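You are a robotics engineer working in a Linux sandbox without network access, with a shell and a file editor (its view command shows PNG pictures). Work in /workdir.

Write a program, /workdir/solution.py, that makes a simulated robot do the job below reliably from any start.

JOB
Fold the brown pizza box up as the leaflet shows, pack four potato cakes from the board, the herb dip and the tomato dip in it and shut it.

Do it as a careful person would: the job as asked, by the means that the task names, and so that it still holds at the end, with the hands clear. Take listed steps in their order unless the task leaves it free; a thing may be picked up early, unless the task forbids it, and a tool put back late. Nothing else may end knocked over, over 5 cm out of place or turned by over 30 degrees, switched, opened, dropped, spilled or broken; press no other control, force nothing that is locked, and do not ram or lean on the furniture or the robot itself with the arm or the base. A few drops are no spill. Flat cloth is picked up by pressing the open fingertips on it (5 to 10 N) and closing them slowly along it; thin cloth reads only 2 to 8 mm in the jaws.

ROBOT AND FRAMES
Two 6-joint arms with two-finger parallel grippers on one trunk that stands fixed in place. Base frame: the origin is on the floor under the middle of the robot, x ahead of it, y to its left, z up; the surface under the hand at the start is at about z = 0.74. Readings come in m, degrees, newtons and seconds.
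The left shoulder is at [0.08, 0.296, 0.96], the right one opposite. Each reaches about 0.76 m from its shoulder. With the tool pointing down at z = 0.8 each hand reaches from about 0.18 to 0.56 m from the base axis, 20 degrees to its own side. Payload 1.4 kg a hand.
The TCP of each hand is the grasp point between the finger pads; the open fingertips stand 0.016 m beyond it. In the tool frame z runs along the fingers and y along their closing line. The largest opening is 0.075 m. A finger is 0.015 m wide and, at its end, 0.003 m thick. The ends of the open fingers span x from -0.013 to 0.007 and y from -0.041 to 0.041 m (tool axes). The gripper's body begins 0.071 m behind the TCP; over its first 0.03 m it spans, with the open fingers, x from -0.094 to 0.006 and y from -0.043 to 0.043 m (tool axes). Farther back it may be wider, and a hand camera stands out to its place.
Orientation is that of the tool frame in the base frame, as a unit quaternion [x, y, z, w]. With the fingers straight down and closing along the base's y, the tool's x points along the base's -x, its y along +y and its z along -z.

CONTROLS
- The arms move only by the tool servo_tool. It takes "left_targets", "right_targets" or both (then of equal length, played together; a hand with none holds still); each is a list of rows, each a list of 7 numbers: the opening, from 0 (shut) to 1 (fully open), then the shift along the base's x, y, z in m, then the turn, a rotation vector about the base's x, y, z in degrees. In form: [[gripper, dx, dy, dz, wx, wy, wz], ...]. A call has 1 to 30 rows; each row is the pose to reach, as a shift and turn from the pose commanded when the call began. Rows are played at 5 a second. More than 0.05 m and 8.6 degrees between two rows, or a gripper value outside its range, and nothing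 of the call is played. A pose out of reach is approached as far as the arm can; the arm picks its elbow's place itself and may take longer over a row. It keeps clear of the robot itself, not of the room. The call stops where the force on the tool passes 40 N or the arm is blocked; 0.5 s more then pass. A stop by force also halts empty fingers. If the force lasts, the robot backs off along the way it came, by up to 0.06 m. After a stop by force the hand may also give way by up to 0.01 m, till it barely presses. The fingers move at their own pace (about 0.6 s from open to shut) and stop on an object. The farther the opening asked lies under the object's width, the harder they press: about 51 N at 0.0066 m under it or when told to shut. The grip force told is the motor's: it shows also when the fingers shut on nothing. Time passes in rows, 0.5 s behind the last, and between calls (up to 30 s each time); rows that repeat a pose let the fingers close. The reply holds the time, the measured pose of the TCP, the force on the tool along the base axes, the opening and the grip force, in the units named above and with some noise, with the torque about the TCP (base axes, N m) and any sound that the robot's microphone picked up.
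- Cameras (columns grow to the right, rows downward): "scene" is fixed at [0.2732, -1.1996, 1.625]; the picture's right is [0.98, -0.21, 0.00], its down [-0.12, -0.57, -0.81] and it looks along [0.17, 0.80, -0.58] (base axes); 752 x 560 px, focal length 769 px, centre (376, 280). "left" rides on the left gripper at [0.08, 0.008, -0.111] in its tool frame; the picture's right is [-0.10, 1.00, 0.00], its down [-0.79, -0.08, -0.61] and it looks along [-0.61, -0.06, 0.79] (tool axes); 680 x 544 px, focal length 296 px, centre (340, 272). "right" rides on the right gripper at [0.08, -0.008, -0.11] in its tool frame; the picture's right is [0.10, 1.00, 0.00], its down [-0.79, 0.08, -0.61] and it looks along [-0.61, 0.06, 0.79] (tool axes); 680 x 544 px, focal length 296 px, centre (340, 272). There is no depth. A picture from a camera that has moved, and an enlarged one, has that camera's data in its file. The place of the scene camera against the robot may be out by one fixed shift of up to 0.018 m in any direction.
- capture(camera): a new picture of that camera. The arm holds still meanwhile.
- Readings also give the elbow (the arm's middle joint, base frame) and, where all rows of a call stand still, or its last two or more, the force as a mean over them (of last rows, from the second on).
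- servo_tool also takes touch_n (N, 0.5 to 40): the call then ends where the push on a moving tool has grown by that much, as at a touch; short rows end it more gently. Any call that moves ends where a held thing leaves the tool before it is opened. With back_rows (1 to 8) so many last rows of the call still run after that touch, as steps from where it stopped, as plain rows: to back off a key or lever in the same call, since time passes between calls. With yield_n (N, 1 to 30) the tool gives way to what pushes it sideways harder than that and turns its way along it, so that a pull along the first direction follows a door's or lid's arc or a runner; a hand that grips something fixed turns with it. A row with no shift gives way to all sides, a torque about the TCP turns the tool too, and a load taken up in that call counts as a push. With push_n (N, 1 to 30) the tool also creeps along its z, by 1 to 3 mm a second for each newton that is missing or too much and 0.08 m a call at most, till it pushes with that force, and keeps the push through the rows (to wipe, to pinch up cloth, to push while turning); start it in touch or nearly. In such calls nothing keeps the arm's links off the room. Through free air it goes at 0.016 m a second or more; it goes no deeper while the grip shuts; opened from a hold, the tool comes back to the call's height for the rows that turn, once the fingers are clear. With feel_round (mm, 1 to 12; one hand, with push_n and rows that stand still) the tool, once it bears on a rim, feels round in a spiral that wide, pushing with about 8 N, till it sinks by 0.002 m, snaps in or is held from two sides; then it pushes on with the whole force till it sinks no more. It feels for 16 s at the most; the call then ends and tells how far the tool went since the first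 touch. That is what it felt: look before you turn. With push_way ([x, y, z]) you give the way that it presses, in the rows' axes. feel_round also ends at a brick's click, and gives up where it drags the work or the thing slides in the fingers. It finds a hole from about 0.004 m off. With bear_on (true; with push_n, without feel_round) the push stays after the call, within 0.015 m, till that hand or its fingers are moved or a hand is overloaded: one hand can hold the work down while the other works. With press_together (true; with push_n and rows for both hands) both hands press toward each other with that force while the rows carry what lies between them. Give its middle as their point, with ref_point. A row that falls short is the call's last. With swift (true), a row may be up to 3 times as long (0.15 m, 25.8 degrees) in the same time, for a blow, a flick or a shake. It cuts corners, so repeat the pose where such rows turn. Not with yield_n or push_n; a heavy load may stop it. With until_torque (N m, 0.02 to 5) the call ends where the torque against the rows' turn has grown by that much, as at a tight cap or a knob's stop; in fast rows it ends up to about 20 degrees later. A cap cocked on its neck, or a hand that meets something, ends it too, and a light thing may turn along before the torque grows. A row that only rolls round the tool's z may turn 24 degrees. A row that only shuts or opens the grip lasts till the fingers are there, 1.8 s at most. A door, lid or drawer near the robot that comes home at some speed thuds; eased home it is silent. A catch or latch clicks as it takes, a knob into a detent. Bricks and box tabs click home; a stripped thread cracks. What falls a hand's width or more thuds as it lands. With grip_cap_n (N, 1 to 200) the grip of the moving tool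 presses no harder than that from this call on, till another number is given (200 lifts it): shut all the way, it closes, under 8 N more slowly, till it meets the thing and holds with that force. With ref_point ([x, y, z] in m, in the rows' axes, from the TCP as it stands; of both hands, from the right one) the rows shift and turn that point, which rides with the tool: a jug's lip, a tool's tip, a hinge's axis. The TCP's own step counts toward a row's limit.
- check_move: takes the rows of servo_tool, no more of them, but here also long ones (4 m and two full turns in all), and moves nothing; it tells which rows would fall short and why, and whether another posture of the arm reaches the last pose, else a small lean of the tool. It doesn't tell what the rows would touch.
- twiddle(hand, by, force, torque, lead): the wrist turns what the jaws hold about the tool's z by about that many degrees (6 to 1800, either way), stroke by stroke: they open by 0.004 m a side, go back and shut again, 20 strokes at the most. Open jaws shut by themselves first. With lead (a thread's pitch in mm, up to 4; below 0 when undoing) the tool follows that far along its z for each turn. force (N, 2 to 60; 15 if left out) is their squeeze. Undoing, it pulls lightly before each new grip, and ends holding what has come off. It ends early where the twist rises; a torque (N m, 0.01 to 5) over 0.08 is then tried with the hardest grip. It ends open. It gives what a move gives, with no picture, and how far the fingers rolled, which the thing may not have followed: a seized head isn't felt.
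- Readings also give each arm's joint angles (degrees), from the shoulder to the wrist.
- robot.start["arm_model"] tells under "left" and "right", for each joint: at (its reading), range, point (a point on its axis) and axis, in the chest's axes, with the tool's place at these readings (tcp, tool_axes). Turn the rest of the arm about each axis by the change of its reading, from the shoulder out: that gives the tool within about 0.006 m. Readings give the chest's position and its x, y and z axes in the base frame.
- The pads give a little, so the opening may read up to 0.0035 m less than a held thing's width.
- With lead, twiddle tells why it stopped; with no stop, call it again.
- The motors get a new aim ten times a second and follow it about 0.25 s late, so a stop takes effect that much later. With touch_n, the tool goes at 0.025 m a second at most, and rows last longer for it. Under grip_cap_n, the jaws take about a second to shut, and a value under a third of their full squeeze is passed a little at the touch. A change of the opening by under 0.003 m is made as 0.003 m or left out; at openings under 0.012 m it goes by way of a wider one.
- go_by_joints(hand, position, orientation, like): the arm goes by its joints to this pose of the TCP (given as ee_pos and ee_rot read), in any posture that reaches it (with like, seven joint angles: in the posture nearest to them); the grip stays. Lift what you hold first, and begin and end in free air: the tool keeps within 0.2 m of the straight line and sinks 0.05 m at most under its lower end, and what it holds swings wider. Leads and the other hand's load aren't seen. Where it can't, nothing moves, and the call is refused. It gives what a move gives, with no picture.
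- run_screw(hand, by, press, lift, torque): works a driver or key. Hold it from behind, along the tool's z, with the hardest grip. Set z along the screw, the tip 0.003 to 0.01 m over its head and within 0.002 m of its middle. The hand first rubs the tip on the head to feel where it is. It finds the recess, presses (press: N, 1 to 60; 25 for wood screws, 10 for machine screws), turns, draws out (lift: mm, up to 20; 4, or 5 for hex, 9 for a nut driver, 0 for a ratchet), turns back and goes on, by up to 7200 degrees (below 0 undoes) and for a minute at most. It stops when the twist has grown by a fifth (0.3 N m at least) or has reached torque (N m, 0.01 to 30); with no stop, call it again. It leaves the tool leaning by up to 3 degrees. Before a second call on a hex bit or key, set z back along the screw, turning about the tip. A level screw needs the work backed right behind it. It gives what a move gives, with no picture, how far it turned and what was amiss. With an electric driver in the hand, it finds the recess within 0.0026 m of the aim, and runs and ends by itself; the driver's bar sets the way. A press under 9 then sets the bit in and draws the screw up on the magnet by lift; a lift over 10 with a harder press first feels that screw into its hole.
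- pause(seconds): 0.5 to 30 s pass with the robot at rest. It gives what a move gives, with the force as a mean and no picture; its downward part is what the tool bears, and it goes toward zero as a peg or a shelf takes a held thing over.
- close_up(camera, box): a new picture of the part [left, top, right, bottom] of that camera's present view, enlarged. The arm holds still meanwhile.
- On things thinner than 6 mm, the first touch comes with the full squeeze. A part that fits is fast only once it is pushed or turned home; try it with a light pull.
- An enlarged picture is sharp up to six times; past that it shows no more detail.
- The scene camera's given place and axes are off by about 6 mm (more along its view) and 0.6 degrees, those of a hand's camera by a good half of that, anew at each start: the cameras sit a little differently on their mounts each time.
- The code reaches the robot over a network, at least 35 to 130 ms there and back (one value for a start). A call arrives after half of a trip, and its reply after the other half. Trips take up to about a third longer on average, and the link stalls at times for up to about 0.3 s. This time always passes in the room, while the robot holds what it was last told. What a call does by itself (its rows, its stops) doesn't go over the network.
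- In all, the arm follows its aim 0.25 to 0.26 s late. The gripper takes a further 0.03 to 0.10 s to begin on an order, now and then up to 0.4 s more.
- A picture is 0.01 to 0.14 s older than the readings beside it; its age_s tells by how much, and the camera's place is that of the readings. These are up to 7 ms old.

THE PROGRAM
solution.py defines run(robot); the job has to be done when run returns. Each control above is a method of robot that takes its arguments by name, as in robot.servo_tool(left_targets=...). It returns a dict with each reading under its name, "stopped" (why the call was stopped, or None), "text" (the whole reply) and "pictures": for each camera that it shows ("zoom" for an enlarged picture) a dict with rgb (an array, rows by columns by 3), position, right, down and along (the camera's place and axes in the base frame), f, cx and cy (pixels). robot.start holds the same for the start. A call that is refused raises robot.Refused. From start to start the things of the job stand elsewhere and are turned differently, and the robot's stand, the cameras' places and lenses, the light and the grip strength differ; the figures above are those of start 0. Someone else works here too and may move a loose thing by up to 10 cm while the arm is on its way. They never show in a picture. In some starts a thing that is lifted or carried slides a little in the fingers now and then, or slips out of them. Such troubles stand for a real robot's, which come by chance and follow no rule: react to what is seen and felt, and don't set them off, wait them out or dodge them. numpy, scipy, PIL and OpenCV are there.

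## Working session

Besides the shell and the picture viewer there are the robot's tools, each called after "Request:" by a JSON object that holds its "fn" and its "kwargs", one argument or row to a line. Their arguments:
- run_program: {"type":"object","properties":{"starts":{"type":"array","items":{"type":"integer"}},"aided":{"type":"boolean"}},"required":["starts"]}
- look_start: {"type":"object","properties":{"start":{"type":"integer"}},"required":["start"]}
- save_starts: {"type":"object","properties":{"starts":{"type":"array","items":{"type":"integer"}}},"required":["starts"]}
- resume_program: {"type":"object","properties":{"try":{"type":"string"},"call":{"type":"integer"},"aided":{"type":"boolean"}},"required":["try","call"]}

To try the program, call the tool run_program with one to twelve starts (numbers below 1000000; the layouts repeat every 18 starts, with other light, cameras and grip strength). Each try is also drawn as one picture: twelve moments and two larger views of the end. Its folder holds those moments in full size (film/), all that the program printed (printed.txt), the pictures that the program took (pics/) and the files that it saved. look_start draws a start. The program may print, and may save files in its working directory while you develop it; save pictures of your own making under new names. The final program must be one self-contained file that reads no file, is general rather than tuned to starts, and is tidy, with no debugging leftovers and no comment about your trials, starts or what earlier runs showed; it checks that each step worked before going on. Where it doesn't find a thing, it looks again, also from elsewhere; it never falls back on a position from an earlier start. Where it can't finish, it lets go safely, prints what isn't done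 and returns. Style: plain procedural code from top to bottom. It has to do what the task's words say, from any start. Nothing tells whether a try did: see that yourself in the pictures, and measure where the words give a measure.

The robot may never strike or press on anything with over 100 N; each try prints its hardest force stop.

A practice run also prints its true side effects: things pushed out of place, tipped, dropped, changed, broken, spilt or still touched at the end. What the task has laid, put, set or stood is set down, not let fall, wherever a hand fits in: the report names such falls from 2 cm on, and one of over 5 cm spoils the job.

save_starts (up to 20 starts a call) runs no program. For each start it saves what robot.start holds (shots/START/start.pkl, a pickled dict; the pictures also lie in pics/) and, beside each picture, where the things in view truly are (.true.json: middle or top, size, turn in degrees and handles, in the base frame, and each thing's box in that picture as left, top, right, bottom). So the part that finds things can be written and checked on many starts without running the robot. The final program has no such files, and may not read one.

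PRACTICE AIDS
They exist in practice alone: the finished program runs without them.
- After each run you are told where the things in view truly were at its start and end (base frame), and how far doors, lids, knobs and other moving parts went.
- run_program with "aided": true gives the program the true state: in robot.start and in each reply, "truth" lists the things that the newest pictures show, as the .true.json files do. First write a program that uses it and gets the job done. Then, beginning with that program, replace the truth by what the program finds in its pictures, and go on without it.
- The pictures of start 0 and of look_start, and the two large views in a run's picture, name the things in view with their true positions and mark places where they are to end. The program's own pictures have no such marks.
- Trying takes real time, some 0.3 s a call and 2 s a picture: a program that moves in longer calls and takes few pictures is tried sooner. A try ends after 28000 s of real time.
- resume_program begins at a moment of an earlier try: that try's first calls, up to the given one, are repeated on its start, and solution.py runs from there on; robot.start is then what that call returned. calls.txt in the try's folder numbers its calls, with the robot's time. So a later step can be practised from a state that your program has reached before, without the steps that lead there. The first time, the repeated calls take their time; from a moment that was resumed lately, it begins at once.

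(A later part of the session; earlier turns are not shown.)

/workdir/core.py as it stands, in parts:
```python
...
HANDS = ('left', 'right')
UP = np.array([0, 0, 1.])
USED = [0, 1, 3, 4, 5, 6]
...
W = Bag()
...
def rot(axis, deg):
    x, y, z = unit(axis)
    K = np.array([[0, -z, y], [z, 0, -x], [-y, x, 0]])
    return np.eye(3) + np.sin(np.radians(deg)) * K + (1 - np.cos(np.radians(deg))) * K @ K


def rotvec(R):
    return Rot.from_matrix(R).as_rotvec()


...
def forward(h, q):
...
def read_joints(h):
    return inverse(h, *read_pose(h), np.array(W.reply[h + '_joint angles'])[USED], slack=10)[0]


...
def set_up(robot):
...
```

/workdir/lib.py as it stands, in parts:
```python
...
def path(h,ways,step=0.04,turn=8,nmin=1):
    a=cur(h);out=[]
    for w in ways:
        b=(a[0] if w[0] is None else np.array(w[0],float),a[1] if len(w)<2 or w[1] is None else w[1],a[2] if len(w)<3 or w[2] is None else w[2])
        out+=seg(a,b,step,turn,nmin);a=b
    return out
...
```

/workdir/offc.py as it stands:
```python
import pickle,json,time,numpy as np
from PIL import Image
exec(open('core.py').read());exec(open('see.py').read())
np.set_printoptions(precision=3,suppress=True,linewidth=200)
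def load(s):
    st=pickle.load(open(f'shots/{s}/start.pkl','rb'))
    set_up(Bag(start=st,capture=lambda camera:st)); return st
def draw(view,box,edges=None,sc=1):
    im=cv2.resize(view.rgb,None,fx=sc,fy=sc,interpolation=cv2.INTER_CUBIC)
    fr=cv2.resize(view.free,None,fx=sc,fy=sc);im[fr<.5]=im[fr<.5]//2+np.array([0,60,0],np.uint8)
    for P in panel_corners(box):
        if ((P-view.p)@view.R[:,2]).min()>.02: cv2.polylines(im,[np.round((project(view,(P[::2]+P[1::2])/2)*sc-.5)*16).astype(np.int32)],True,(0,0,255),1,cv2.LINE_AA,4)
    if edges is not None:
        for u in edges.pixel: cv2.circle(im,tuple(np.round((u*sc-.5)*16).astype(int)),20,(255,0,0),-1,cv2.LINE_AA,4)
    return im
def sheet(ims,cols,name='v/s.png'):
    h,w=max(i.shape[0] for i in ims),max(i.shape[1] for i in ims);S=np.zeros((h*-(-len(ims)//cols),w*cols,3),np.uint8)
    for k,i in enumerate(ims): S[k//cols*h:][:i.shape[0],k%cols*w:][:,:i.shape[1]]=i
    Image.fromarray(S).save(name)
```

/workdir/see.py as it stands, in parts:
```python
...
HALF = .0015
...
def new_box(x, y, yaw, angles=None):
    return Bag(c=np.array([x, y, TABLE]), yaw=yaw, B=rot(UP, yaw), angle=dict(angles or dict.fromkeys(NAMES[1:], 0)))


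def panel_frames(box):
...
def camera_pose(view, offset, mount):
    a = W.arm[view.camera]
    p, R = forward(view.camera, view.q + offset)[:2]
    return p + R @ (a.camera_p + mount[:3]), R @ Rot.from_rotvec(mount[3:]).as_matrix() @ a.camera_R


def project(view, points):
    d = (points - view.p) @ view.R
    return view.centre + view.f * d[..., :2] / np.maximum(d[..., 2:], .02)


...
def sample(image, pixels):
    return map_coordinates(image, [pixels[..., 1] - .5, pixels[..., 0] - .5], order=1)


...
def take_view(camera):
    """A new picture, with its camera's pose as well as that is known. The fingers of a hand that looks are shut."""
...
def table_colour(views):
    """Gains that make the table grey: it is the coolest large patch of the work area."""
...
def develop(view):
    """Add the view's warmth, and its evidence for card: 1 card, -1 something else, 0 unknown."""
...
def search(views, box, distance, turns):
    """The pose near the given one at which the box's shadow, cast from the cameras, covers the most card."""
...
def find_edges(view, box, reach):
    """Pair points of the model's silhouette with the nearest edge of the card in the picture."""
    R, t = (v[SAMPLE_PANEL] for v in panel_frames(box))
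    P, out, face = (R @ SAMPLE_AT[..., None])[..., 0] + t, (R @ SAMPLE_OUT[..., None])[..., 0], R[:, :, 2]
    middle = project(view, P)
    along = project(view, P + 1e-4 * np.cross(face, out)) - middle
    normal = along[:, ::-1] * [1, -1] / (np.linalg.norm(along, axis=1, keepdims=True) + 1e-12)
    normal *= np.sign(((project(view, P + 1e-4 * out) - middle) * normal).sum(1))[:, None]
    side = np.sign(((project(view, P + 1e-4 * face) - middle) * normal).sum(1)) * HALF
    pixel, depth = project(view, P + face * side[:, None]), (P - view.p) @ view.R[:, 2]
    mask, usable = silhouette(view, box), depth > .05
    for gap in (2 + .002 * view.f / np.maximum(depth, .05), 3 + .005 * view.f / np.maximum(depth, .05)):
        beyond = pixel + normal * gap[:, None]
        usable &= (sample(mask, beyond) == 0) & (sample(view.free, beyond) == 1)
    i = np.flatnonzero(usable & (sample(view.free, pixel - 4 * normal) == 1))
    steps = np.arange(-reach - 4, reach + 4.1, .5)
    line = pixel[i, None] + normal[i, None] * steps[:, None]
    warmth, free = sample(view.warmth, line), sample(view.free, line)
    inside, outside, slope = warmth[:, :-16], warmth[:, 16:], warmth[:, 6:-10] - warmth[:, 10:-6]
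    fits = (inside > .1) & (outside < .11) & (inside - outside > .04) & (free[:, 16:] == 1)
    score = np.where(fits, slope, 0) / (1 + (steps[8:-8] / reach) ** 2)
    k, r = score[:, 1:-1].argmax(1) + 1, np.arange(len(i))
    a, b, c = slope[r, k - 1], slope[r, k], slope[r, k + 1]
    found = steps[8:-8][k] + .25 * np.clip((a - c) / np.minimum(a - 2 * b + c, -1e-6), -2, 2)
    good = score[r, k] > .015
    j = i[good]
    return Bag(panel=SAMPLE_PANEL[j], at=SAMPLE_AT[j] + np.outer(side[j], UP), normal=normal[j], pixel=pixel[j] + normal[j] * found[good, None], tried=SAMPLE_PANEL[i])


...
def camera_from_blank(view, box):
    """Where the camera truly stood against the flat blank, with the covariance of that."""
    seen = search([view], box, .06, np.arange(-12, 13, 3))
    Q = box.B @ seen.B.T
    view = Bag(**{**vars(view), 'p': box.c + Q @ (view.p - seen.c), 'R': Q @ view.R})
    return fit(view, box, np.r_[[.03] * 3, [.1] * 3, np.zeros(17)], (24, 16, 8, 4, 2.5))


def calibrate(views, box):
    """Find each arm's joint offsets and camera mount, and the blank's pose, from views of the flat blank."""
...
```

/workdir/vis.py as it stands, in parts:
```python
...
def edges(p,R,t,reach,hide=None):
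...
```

Request:
{"fn": "run_program", "kwargs": {
  "starts": [4],
  "aided": true
}}

```text
start 4: the program ran to its end; ended at 77 s after 62 calls; force stops 0; side effects: none; picture: runs/070_start4/film.png
truly, at the start (base frame, m): brown pizza box middle [0.509, -0.236, 0.741], turned 158.0 degrees; potato cake middle [0.569, 0.151, 0.758], turned -22.0 degrees; brown pizza box inside top [0.509, -0.237, 0.743], turned 158.0 degrees; potato cake middle [0.482, 0.069, 0.758], turned 48.0 degrees; potato cake middle [0.568, 0.065, 0.758], turned -92.0 degrees; potato cake middle [0.482, 0.155, 0.758], turned 118.0 degrees; herb dip middle [0.391, 0.071, 0.761], turned 88.0 degrees; tomato dip middle [0.394, 0.157, 0.761], turned 88.0 degrees; brown pizza box right side middle [0.396, -0.189, 0.741], turned to 0.0 degrees (shut 90.0, open 0.0); brown pizza box right front ear middle [0.445, -0.071, 0.741], turned to -0.0 degrees (shut 90.0, open 0.0); brown pizza box right back ear middle [0.348, -0.306, 0.741], turned to 0.0 degrees (shut 90.0, open 0.0); brown pizza box front wall middle [0.558, -0.118, 0.741], turned to -0.0 degrees (shut 90.0, open 0.0); board middle [0.48, 0.111, 0.744], turned 88.0 degrees; brown pizza box wall top middle [0.569, -0.091, 0.741], turned to -0.0 degrees (shut 90.0, open 0.0); brown pizza box back wall middle [0.461, -0.353, 0.741], turned to -0.0 degrees (shut 90.0, open 0.0); brown pizza box inner wall middle [0.58, -0.065, 0.741], turned to 0.0 degrees (shut 90.0, open 0.0)
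truly, at the end (base frame, m): brown pizza box middle [0.509, -0.236, 0.741], turned 158.0 degrees; potato cake middle [0.569, 0.151, 0.758], turned -22.0 degrees; brown pizza box inside top [0.509, -0.237, 0.743], turned 158.0 degrees; potato cake middle [0.482, 0.069, 0.758], turned 48.0 degrees; potato cake middle [0.568, 0.065, 0.758], turned -92.0 degrees; potato cake middle [0.482, 0.155, 0.758], turned 118.0 degrees; herb dip middle [0.391, 0.071, 0.761], turned 88.0 degrees; tomato dip middle [0.394, 0.157, 0.761], turned 88.0 degrees; brown pizza box lid flap middle [0.369, -0.575, 0.741], turned to 0.0 degrees (shut 90.0, open 0.0); brown pizza box right lid wing middle [0.309, -0.426, 0.741], turned to 0.0 degrees (shut 90.0, open 0.0); brown pizza box lid middle [0.414, -0.466, 0.741], turned to 0.0 degrees (shut 90.0, open 0.0); brown pizza box right back ear middle [0.348, -0.306, 0.741], turned to 0.0 degrees (shut 90.0, open 0.0); brown pizza box left lid wing middle [0.516, -0.512, 0.741], turned to 0.0 degrees (shut 90.0, open 0.0); brown pizza box back wall middle [0.461, -0.353, 0.741], turned to -0.0 degrees (shut 90.0, open 0.0); board middle [0.48, 0.111, 0.744], turned 88.0 degrees; brown pizza box left back ear middle [0.574, -0.399, 0.741], turned to 0.0 degrees (shut 90.0, open 0.0)
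truly, parts that move: brown pizza box right side turns from 90 (shut) to 0 (open) degrees: 0 at the start, 0 to 0 on the way, 0 at the end; brown pizza box right front ear turns from 90 (shut) to 0 (open) degrees: -0 at the start, -0 to -0 on the way, -0 at the end; brown pizza box right back ear turns from 90 (shut) to 0 (open) degrees: 0 at the start, 0 to 0 on the way, 0 at the end; brown pizza box front wall turns from 90 (shut) to 0 (open) degrees: -0 at the start, -0 to -0 on the way, -0 at the end; brown pizza box wall top turns from 90 (shut) to 0 (open) degrees: -0 at the start, -0 to -0 on the way, -0 at the end; brown pizza box back wall turns from 90 (shut) to 0 (open) degrees: -0 at the start, -0 to -0 on the way, -0 at the end; brown pizza box inner wall turns from 90 (shut) to 0 (open) degrees: 0 at the start, 0 to 0 on the way, 0 at the end; brown pizza box lid flap turns from 90 (shut) to 0 (open) degrees: 0 at the start, 0 to 0 on the way, 0 at the end
```

```bash
cd /workdir && cat > t4.py <<'Z'
exec(open('offc.py').read())
import glob,sys
def loadviews(d):
    views,TR,st=pickle.load(open(d+'/views.pkl','rb'));set_up(Bag(start=st,capture=lambda camera:st))
    fr={h:take_view(h).free for h in HANDS}
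    for v in views: v.free=fr[v.camera]
    for h in HANDS: W.gain[h]=table_colour([v for v in views if v.camera==h])
    for v in views: develop(v)
    b=TR['brown pizza box'];return views,new_box(*b['centre'][:2],b['yaw']%360),TR,st
if __name__=='__main__':
    views,box,TR,st=loadviews(sys.argv[1])
    fs=[camera_from_blank(v,box) for v in views]
    print([(len(f.hits),len(f.edges.tried)) for f in fs])
    sheet([draw(f.view,box,f.edges,.36) for f in fs],6)
    b=calibrate(views,search(views,new_box(.47,-.2,180),.2,np.arange(-75,76,5)));print((b.c-box.c)*1000,b.yaw-box.yaw)
Z
python t4.py runs/070_start4
```

```text
[(208, 208), (278, 288), (285, 288), (192, 198), (243, 247), (228, 228), (180, 192), (169, 185), (52, 52), (165, 167), (197, 200), (167, 172), (183, 185), (104, 104), (230, 236), (170, 173), (180, 182), (134, 134)]
cal 17 18 [1.1 1.6 1.3 1.4 1.6 1.1] [ 1.   0.5 -0.2 -1.9 -0.2 -1.3] [-0.8 -0.1  0.7  0.   0.9 -2.4]
[-2.219 -8.979  0.   ] -1.861729879187493
```

View /workdir/v/s.png

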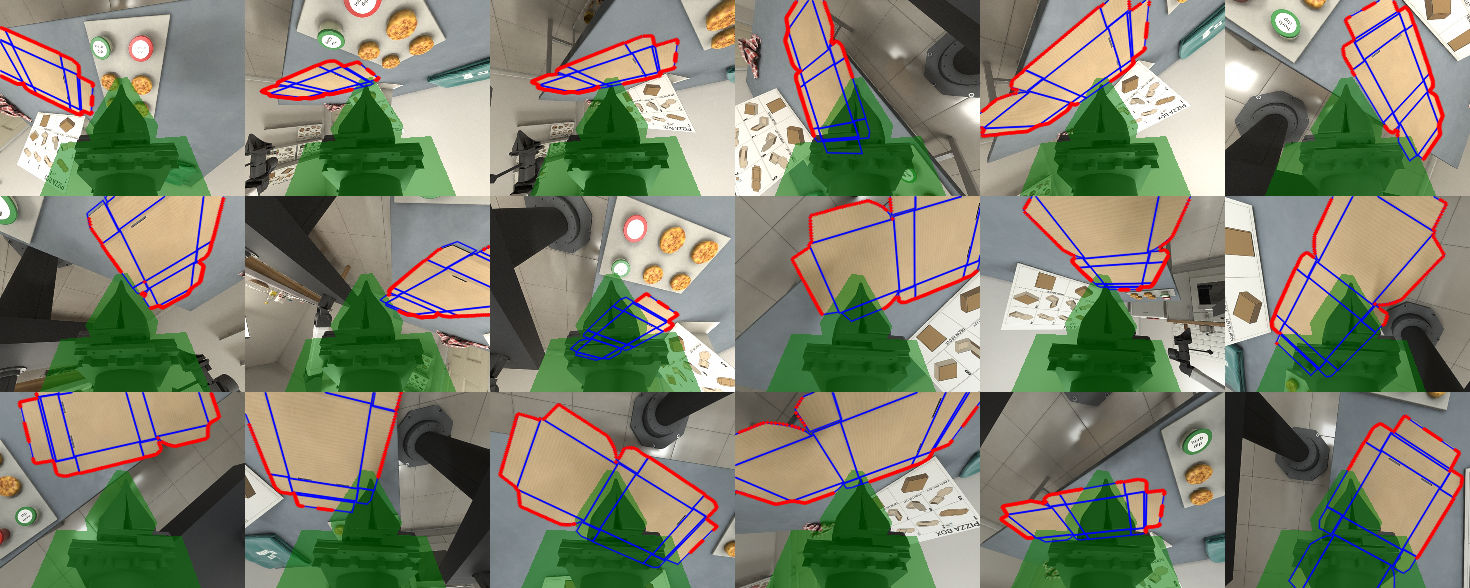

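Request:
{"fn": "run_program", "kwargs": {
  "starts": [1,16,5],
  "aided": true
}}

```text
start 1: the program ran to its end; ended at 73 s after 62 calls; force stops 0; side effects: none; picture: runs/071_start1/film.png
truly, at the start (base frame, m): brown pizza box middle [0.497, -0.201, 0.741], turned -149.0 degrees; potato cake middle [0.464, 0.222, 0.758], turned 80.0 degrees; brown pizza box inside top [0.498, -0.203, 0.743], turned -149.0 degrees; potato cake middle [0.45, 0.137, 0.758], turned 150.0 degrees; potato cake middle [0.537, 0.12, 0.758], turned -70.0 degrees; potato cake middle [0.549, 0.205, 0.758], turned -140.0 degrees; herb dip middle [0.639, 0.19, 0.761], turned -100.0 degrees; tomato dip middle [0.623, 0.105, 0.761], turned -100.0 degrees; brown pizza box right front ear middle [0.327, -0.155, 0.741], turned to -0.0 degrees (shut 90.0, open 0.0); brown pizza box wall top middle [0.416, -0.068, 0.741], turned to -0.0 degrees (shut 90.0, open 0.0); brown pizza box inner wall middle [0.401, -0.043, 0.741], turned to 0.0 degrees (shut 90.0, open 0.0); brown pizza box front wall middle [0.431, -0.092, 0.741], turned to -0.0 degrees (shut 90.0, open 0.0); brown pizza box right side middle [0.393, -0.264, 0.741], turned to 0.0 degrees (shut 90.0, open 0.0); brown pizza box left front ear middle [0.535, -0.029, 0.741], turned to -0.0 degrees (shut 90.0, open 0.0); board middle [0.545, 0.163, 0.744], turned -100.0 degrees; brown pizza box right back ear middle [0.458, -0.373, 0.741], turned to 0.0 degrees (shut 90.0, open 0.0)
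truly, at the end (base frame, m): brown pizza box middle [0.497, -0.201, 0.741], turned -149.0 degrees; potato cake middle [0.464, 0.222, 0.758], turned 80.0 degrees; brown pizza box inside top [0.498, -0.203, 0.743], turned -149.0 degrees; potato cake middle [0.45, 0.137, 0.758], turned 150.0 degrees; potato cake middle [0.537, 0.12, 0.758], turned -70.0 degrees; potato cake middle [0.549, 0.205, 0.758], turned -140.0 degrees; herb dip middle [0.639, 0.19, 0.761], turned -100.0 degrees; tomato dip middle [0.623, 0.105, 0.761], turned -100.0 degrees; brown pizza box right back ear middle [0.458, -0.373, 0.741], turned to 0.0 degrees (shut 90.0, open 0.0); brown pizza box right lid wing middle [0.532, -0.475, 0.741], turned to 0.0 degrees (shut 90.0, open 0.0); board middle [0.545, 0.163, 0.744], turned -100.0 degrees; brown pizza box right side middle [0.393, -0.264, 0.741], turned to 0.0 degrees (shut 90.0, open 0.0)
truly, parts that move: brown pizza box right front ear turns from 90 (shut) to 0 (open) degrees: -0 at the start, -0 to -0 on the way, -0 at the end; brown pizza box wall top turns from 90 (shut) to 0 (open) degrees: -0 at the start, -0 to -0 on the way, -0 at the end; brown pizza box inner wall turns from 90 (shut) to 0 (open) degrees: 0 at the start, 0 to 0 on the way, 0 at the end; brown pizza box front wall turns from 90 (shut) to 0 (open) degrees: -0 at the start, -0 to -0 on the way, -0 at the end; brown pizza box right side turns from 90 (shut) to 0 (open) degrees: 0 at the start, 0 to 0 on the way, 0 at the end; brown pizza box left front ear turns from 90 (shut) to 0 (open) degrees: -0 at the start, -0 to -0 on the way, -0 at the end; brown pizza box right back ear turns from 90 (shut) to 0 (open) degrees: 0 at the start, 0 to 0 on the way, 0 at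 the end; brown pizza box left side turns from 90 (shut) to 0 (open) degrees: 0 at the start, 0 to 0 on the way, 0 at the end

start 16: the program ran to its end; ended at 75 s after 62 calls; force stops 0; side effects: none; picture: runs/071_start16/film.png
truly, at the start (base frame, m): brown pizza box middle [0.386, -0.291, 0.741], turned 171.0 degrees; potato cake middle [0.356, 0.113, 0.758], turned -140.0 degrees; brown pizza box inside top [0.386, -0.293, 0.743], turned 171.0 degrees; potato cake middle [0.271, 0.13, 0.758], turned 80.0 degrees; potato cake middle [0.344, 0.028, 0.758], turned -70.0 degrees; potato cake middle [0.257, 0.045, 0.758], turned 150.0 degrees; herb dip middle [0.446, 0.098, 0.761], turned -100.0 degrees; tomato dip middle [0.43, 0.013, 0.761], turned -100.0 degrees; brown pizza box front wall middle [0.405, -0.165, 0.741], turned to -0.0 degrees (shut 90.0, open 0.0); brown pizza box wall top middle [0.409, -0.137, 0.741], turned to -0.0 degrees (shut 90.0, open 0.0); brown pizza box right front ear middle [0.284, -0.147, 0.741], turned to -0.0 degrees (shut 90.0, open 0.0); brown pizza box inner wall middle [0.414, -0.109, 0.741], turned to 0.0 degrees (shut 90.0, open 0.0); brown pizza box right side middle [0.265, -0.273, 0.741], turned to 0.0 degrees (shut 90.0, open 0.0); brown pizza box left front ear middle [0.526, -0.183, 0.741], turned to -0.0 degrees (shut 90.0, open 0.0); board middle [0.352, 0.072, 0.744], turned -100.0 degrees; brown pizza box left side middle [0.507, -0.309, 0.741], turned to 0.0 degrees (shut 90.0, open 0.0)
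truly, at the end (base frame, m): brown pizza box middle [0.386, -0.291, 0.741], turned 171.0 degrees; potato cake middle [0.356, 0.113, 0.758], turned -140.0 degrees; brown pizza box inside top [0.386, -0.293, 0.743], turned 171.0 degrees; potato cake middle [0.271, 0.13, 0.758], turned 80.0 degrees; potato cake middle [0.344, 0.028, 0.758], turned -70.0 degrees; potato cake middle [0.257, 0.045, 0.758], turned 150.0 degrees; herb dip middle [0.446, 0.098, 0.761], turned -100.0 degrees; tomato dip middle [0.43, 0.013, 0.761], turned -100.0 degrees; brown pizza box right lid wing middle [0.237, -0.524, 0.741], turned to 0.0 degrees (shut 90.0, open 0.0); brown pizza box lid middle [0.349, -0.538, 0.741], turned to 0.0 degrees (shut 90.0, open 0.0); brown pizza box lid flap middle [0.331, -0.654, 0.741], turned to 0.0 degrees (shut 90.0, open 0.0); brown pizza box right back ear middle [0.247, -0.398, 0.741], turned to 0.0 degrees (shut 90.0, open 0.0); brown pizza box back wall middle [0.367, -0.417, 0.741], turned to -0.0 degrees (shut 90.0, open 0.0); brown pizza box left lid wing middle [0.459, -0.558, 0.741], turned to 0.0 degrees (shut 90.0, open 0.0); brown pizza box left back ear middle [0.488, -0.435, 0.741], turned to 0.0 degrees (shut 90.0, open 0.0); brown pizza box right side middle [0.265, -0.273, 0.741], turned to 0.0 degrees (shut 90.0, open 0.0)
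truly, parts that move: brown pizza box front wall turns from 90 (shut) to 0 (open) degrees: -0 at the start, -0 to -0 on the way, -0 at the end; brown pizza box wall top turns from 90 (shut) to 0 (open) degrees: -0 at the start, -0 to -0 on the way, -0 at the end; brown pizza box right front ear turns from 90 (shut) to 0 (open) degrees: -0 at the start, -0 to -0 on the way, -0 at the end; brown pizza box inner wall turns from 90 (shut) to 0 (open) degrees: 0 at the start, 0 to 0 on the way, 0 at the end; brown pizza box right side turns from 90 (shut) to 0 (open) degrees: 0 at the start, 0 to 0 on the way, 0 at the end; brown pizza box left front ear turns from 90 (shut) to 0 (open) degrees: -0 at the start, -0 to -0 on the way, -0 at the end; brown pizza box left side turns from 90 (shut) to 0 (open) degrees: 0 at the start, 0 to 0 on the way, 0 at the end; brown pizza box right lid wing turns from 90 (shut) to 0 (open) degrees: 0 at the start, 0 to 0 on the way, 0 at the end

start 5: the program ran to its end; ended at 75 s after 62 calls; force stops 0; side effects: none; picture: runs/071_start5/film.png
truly, at the start (base frame, m): brown pizza box middle [0.463, -0.121, 0.741], turned 173.0 degrees; potato cake middle [0.554, 0.168, 0.758], turned -106.0 degrees; brown pizza box inside top [0.463, -0.123, 0.743], turned 173.0 degrees; potato cake middle [0.468, 0.16, 0.758], turned -176.0 degrees; potato cake middle [0.463, 0.247, 0.758], turned -36.0 degrees; potato cake middle [0.549, 0.256, 0.758], turned 34.0 degrees; herb dip middle [0.455, 0.338, 0.761], turned 4.0 degrees; tomato dip middle [0.541, 0.344, 0.761], turned 4.0 degrees; brown pizza box right side middle [0.342, -0.107, 0.741], turned to 0.0 degrees (shut 90.0, open 0.0); brown pizza box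 right front ear middle [0.357, 0.019, 0.741], turned to -0.0 degrees (shut 90.0, open 0.0); brown pizza box right back ear middle [0.327, -0.233, 0.741], turned to 0.0 degrees (shut 90.0, open 0.0); brown pizza box front wall middle [0.478, 0.005, 0.741], turned to -0.0 degrees (shut 90.0, open 0.0); brown pizza box wall top middle [0.481, 0.034, 0.741], turned to -0.0 degrees (shut 90.0, open 0.0); brown pizza box inner wall middle [0.485, 0.062, 0.741], turned to 0.0 degrees (shut 90.0, open 0.0); brown pizza box back wall middle [0.448, -0.248, 0.741], turned to -0.0 degrees (shut 90.0, open 0.0); brown pizza box right lid wing middle [0.322, -0.359, 0.741], turned to 0.0 degrees (shut 90.0, open 0.0)
truly, at the end (base frame, m): brown pizza box middle [0.463, -0.121, 0.741], turned 173.0 degrees; potato cake middle [0.554, 0.168, 0.758], turned -106.0 degrees; brown pizza box inside top [0.463, -0.123, 0.743], turned 173.0 degrees; potato cake middle [0.468, 0.16, 0.758], turned -176.0 degrees; potato cake middle [0.463, 0.247, 0.758], turned -36.0 degrees; potato cake middle [0.549, 0.256, 0.758], turned 34.0 degrees; herb dip middle [0.455, 0.338, 0.761], turned 4.0 degrees; tomato dip middle [0.541, 0.344, 0.761], turned 4.0 degrees; brown pizza box lid flap middle [0.421, -0.486, 0.741], turned to 0.0 degrees (shut 90.0, open 0.0); brown pizza box right lid wing middle [0.322, -0.359, 0.741], turned to 0.0 degrees (shut 90.0, open 0.0); board middle [0.505, 0.253, 0.744], turned 4.0 degrees; brown pizza box lid middle [0.434, -0.369, 0.741], turned to 0.0 degrees (shut 90.0, open 0.0); brown pizza box right back ear middle [0.327, -0.233, 0.741], turned to 0.0 degrees (shut 90.0, open 0.0); brown pizza box left lid wing middle [0.545, -0.385, 0.741], turned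 to 0.0 degrees (shut 90.0, open 0.0); brown pizza box right front ear middle [0.357, 0.019, 0.741], turned to -0.0 degrees (shut 90.0, open 0.0); brown pizza box inner wall middle [0.485, 0.062, 0.741], turned to 0.0 degrees (shut 90.0, open 0.0)
truly, parts that move: brown pizza box right side turns from 90 (shut) to 0 (open) degrees: 0 at the start, 0 to 0 on the way, 0 at the end; brown pizza box right front ear turns from 90 (shut) to 0 (open) degrees: -0 at the start, -0 to -0 on the way, -0 at the end; brown pizza box right back ear turns from 90 (shut) to 0 (open) degrees: 0 at the start, 0 to 0 on the way, 0 at the end; brown pizza box front wall turns from 90 (shut) to 0 (open) degrees: -0 at the start, -0 to -0 on the way, -0 at the end; brown pizza box wall top turns from 90 (shut) to 0 (open) degrees: -0 at the start, -0 to -0 on the way, -0 at the end; brown pizza box inner wall turns from 90 (shut) to 0 (open) degrees: 0 at the start, 0 to 0 on the way, 0 at the end; brown pizza box back wall turns from 90 (shut) to 0 (open) degrees: -0 at the start, -0 to -0 on the way, -0 at the end; brown pizza box right lid wing turns from 90 (shut) to 0 (open) degrees: 0 at the start, 0 to 0 on the way, 0 at the end
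```

```bash
cd /workdir && cat > t5.py <<'Z'
src=open('t4.py').read().split("if __name__")[0];exec(src)
np.set_printoptions(precision=2)
base=open('see.py').read()
def grav(h,q):
    p,R,ax,pt=forward(h,q)
    M=[(1,1.47,(pt[1]+pt[2])/2),(2,.98,(pt[2]+pt[3])/2),(3,.47,(pt[3]+pt[4])/2),(4,.4,pt[5]),(5,.7,p+R@[-.04,0,-.09])]
    return np.array([sum(ax[j]@np.cross(c-pt[j],[0,0,-9.81*m]) for k,m,c in M if k>=j) for j in range(6)])
VAR={'tint':[],
 'warm':[("warmth[:, 6:-10] - warmth[:, 10:-6]","(lambda w: w[:, 6:-10] - w[:, 10:-6])(sample(view.warmth*(3*view.light+20)/450,line))")],
 'near':[("side = np.sign(((project(view, P + 1e-4 * face) - middle) * normal).sum(1)) * HALF","side=np.sign(((view.p-P)*face).sum(1))*HALF")]}
VAR['warm+near']=VAR['warm']+VAR['near']
for name in sys.argv[1:]:
  s=base
  for a,b in VAR[name]: assert a in s;s=s.replace(a,b)
  exec(s);out=[]
  for d in ['runs/070_start4']+sorted(glob.glob('runs/071*')):
    views,box,TR,st=loadviews(d);rms=[];L=[]
    for v in views:
        f=camera_from_blank(v,box)
        if len(f.hits)<80: continue
        R,t=(k[f.edges.panel] for k in panel_frames(box));e=((project(f.view,(R@f.edges.at[...,None])[...,0]+t)-f.edges.pixel)*f.edges.normal).sum(1)
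        rms.append((np.median(abs(e)),np.median(e)));L.append(dict(v=Bag(camera=v.camera,q=v.q),G=grav(v.camera,v.q),s=v.slip,p=f.view.p,R=f.view.R,A=np.linalg.inv(np.linalg.cholesky(f.covariance[:6,:6]/4+np.diag([.0005]*3+[.002]*3)**2))))
    print(name,d[-7:],len(L),'edge',np.mean(rms,0),end=' ')
    for C in(0,1):
      def res(x):
        o=[]
        for l in L:
            y=x[12*HANDS.index(l['v'].camera):][:12]
            p,R=camera_pose(l['v'],y[:6]+C*(np.array([.08]*3+[.45]*3)*l['G']-.08*l['s']),y[6:]*([.001]*3+[.01745]*3))
            Q=rot(UP,x[26]);c=box.c+np.r_[x[24:26],0]/1000
            o.append(l['A']@np.r_[Q.T@(p-c)+box.c-l['p'],rotvec(Q.T@R@l['R'].T)])
        return np.r_[np.ravel(o),x/np.r_[np.tile([1.3]*6+[3.5]*3+[.35]*3,2),50,50,10]]
      r=least_squares(res,np.zeros(27),loss='soft_l1',f_scale=2);print('| cost',round(r.cost),'box',r.x[24:],end=' ')
    print()
Z
python t5.py tint warm near warm+near
```

```text
tint _start4 17 edge [ 0.15 -0.01] | cost 194 box [-1.41 -8.1  -1.8 ] | cost 164 box [-1.11 -7.94 -1.8 ] 
tint _start1 17 edge [ 0.15 -0.01] | cost 170 box [ 3.45 10.22  1.29] | cost 152 box [ 3.86 10.68  1.37] 
tint start16 15 edge [0.15 0.  ] | cost 123 box [ -8.35 -15.9   -2.16] | cost 98 box [ -7.82 -15.01  -2.07] 
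tint _start5 18 edge [ 0.2  -0.02] | cost 405 box [ 3.15 -9.   -0.89] | cost 357 box [ 3.39 -8.64 -0.84] 
warm _start4 17 edge [0.13 0.  ] | cost 222 box [ 0.2  -9.66 -1.87] | cost 200 box [ 0.39 -8.73 -1.77] 
warm _start1 17 edge [ 0.13 -0.01] | cost 190 box [4.61 9.99 1.2 ] | cost 177 box [ 4.95 10.48  1.27] 
warm start16 15 edge [0.15 0.02] | cost 137 box [ -7.73 -16.21  -2.24] | cost 116 box [ -7.26 -15.23  -2.14] 
warm _start5 18 edge [ 0.18 -0.  ] | cost 415 box [ 4.43 -8.7  -0.86] | cost 370 box [ 4.76 -8.35 -0.8 ] 
near _start4 17 edge [ 0.16 -0.02] | cost 216 box [-3.26 -6.79 -1.69] | cost 166 box [-3.01 -6.12 -1.67] 
near _start1 17 edge [ 0.16 -0.02] | cost 167 box [ 2.49 10.6   1.3 ] | cost 138 box [ 2.85 10.78  1.36] 
near start16 16 edge [ 0.23 -0.01] | cost 281 box [ -8.49 -13.71  -1.9 ] | cost 278 box [ -7.93 -12.86  -1.82] 
near _start5 18 edge [ 0.2  -0.02] | cost 350 box [ 2.36 -9.09 -0.94] | cost 302 box [ 2.34 -8.74 -0.87] 
warm+near _start4 17 edge [ 0.13 -0.02] | cost 187 box [-1.58 -7.85 -1.73] | cost 149 box [-1.21 -7.04 -1.66] 
warm+near _start1 17 edge [ 0.14 -0.02] | cost 162 box [ 3.42 10.51  1.25] | cost 139 box [ 3.8 10.7  1.3] 
warm+near start16 16 edge [0.24 0.  ] | cost 289 box [ -8.03 -14.37  -2.02] | cost 283 box [ -7.54 -13.65  -1.92] 
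warm+near _start5 18 edge [ 0.18 -0.01] | cost 380 box [ 3.43 -9.22 -0.96] | cost 336 box [ 3.54 -8.7  -0.87] 
```

```bash
cd /workdir && cat > t5b.py <<'Z'
exec(open('t5.py').read().split("VAR={")[0])
import os
if not os.path.exists('L.pkl'):
  A=[]
  for d in ['runs/070_start4']+sorted(glob.glob('runs/071*')):
    views,box,TR,st=loadviews(d);L=[]
    for v in views:
        f=camera_from_blank(v,box)
        if len(f.hits)>=80: L.append(dict(v=Bag(camera=v.camera,q=v.q),G=grav(v.camera,v.q),s=v.slip,p=f.view.p,R=f.view.R,A=np.linalg.inv(np.linalg.cholesky(f.covariance[:6,:6]/4+np.diag([.0005]*3+[.002]*3)**2))))
    A.append((d,L,box,st))
  pickle.dump(A,open('L.pkl','wb'))
for d,L,box,st in pickle.load(open('L.pkl','rb')):
  set_up(Bag(start=st));print(d,st['chest position'],st['chest axes'][0],[ (read_joints(h)-np.array(st[h+'_joint angles'])[USED]).round(1).max() for h in HANDS])
  for h in HANDS:
    for name,sd in(('xy',[20,20,.01,.001,.001]),('xyz',[20,20,20,.001,.001]),('tilt',[20,20,.01,2,2]),('all',[20,20,20,2,2])):
      def res(x,raw=0):
        o=[]
        for l in L:
            if l['v'].camera!=h: continue
            p,R=camera_pose(l['v'],x[:6]+(np.array([.08]*3+[.45]*3)*l['G']-.08*l['s']),x[6:12]*([.001]*3+[.01745]*3))
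            Q=Rot.from_rotvec(np.radians([*x[15:17],0])).as_matrix();b=W.arm[h].points[0]*[1,1,0]+UP*.74;p=b+Q@(p-b)+x[12:15]/1000
            o.append(l['A']@np.r_[p-l['p'],rotvec(Q@R@l['R'].T)])
        return np.linalg.norm(o,axis=1) if raw else np.r_[np.ravel(o),x/np.r_[[1.3]*6+[3.5]*3+[.35]*3,sd]]
      r=least_squares(res,np.zeros(17),loss='soft_l1',f_scale=2)
      if name in('xy','all'): print('  ',h[0],name,round(r.cost),r.x[:6].round(1),r.x[6:9].round(1),r.x[12:].round(1),res(r.x,1).round() if name=='all' else '')
Z
python t5b.py
```

```text
runs/070_start4 [-0.0002, 0.0001, 0.9601] [1.0, 0.0, 0.0] [np.float64(-0.0), np.float64(0.1)]
   l xy 55 [-0.8 -0.5 -0.7 -1.9 -0.2 -1.2] [ 3.2  1.6 -5.5] [-15.7  -5.8   0.    0.   -0. ] 
   l all 51 [-0.7 -0.4 -0.6 -1.9 -0.3 -1. ] [ 3.2  1.7 -5. ] [-14.   -5.4  -0.2   0.   -0.4] [4. 3. 2. 3. 3. 3. 5. 6.]
   r xy 110 [ 1.1 -0.7 -0.2  0.5  0.8 -2.4] [ 4.6 -4.5 -1.7] [ 3.1 -6.5  0.   0.  -0. ] 
   r all 42 [ 0.9  0.1 -0.   0.5  0.9 -2.6] [ 3.4 -4.3 -1.1] [ 7.7 -3.9 -1.   0.3 -1.2] [3. 3. 3. 2. 2. 4. 3. 4. 4.]
runs/071_start1 [-0.0, -0.0, 0.96] [1.0, 0.0, 0.0] [np.float64(0.1), np.float64(0.1)]
   l xy 40 [-0.2 -0.7  0.   1.3 -0.3 -2.9] [ 2.5 -1.2  3.1] [ 8.1  0.9 -0.   0.  -0. ] 
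   l all 21 [-0.1 -0.9 -0.2  1.9 -0.7 -2.6] [ 2.2 -0.9  2.6] [11.4  2.  -4.9  0.2 -0.7] [1. 2. 2. 3. 2. 2. 4. 2.]
   r xy 106 [ 0.2 -0.8 -0.6 -1.2  1.1  2.7] [ 4.7  3.8 -1.9] [-6.3 -1.8  0.   0.  -0. ] 
   r all 58 [ 0.2  0.4 -0.7 -1.3  1.1  2.7] [ 4.4  3.8 -1.7] [-3.2 -0.6 -0.2  0.1 -1.1] [4. 2. 3. 3. 6. 4. 3. 2. 7.]
runs/071_start16 [-0.0, 0.0001, 0.96] [1.0, 0.0, 0.0] [np.float64(0.1), np.float64(0.2)]
   l xy 26 [ 0.5 -1.  -1.  -3.8  0.2  0.5] [-0.1  5.7 -0.5] [-13.8   6.3  -0.   -0.   -0. ] 
   l all 22 [ 0.6 -0.7 -1.1 -3.5  0.1  0.7] [ 0.1  5.9 -0.9] [-10.7   6.   -3.4  -0.2  -0.6] [2. 3. 4. 2. 1. 2.]
   r xy 63 [-0.4 -0.7  0.1  1.1  0.   0.5] [ 0.4 -2.8  3. ] [ 7.7  2.5  0.   0.  -0. ] 
   r all 34 [-0.5 -0.1  0.1  1.1  0.1  0.5] [-0.2 -2.5  2.9] [ 9.8  3.1 -1.   0.1 -0.8] [3. 2. 4. 2. 2. 3. 3. 3. 4.]
runs/071_start5 [0.0001, 0.0001, 0.9601] [1.0, 0.0, 0.0] [np.float64(-0.0), np.float64(0.1)]
   l xy 288 [-0.5 -1.2  0.3 -2.9 -0.9  1.4] [0.4 1.4 0.4] [-9.8  0.4  0.   0.  -0. ] 
   l all 285 [-0.4 -1.   0.4 -3.  -1.1  1.5] [0.4 1.5 0.4] [-8.1  0.7 -0.  -0.  -0.4] [ 7. 60.  2.  2.  2.  4.  3.  5.  3.]
   r xy 62 [ 0.2 -1.1  0.1 -0.9  2.   0.2] [ 1.1 -1.3 -1.2] [-0.9  3.8  0.   0.  -0. ] 
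   r all 26 [ 0.1 -0.2  0.4 -1.4  2.2  0. ] [ 0.8 -1.1 -0.3] [ 1.2  5.4  2.2  0.3 -0.7] [4. 2. 2. 2. 2. 2. 1. 3. 4.]
```

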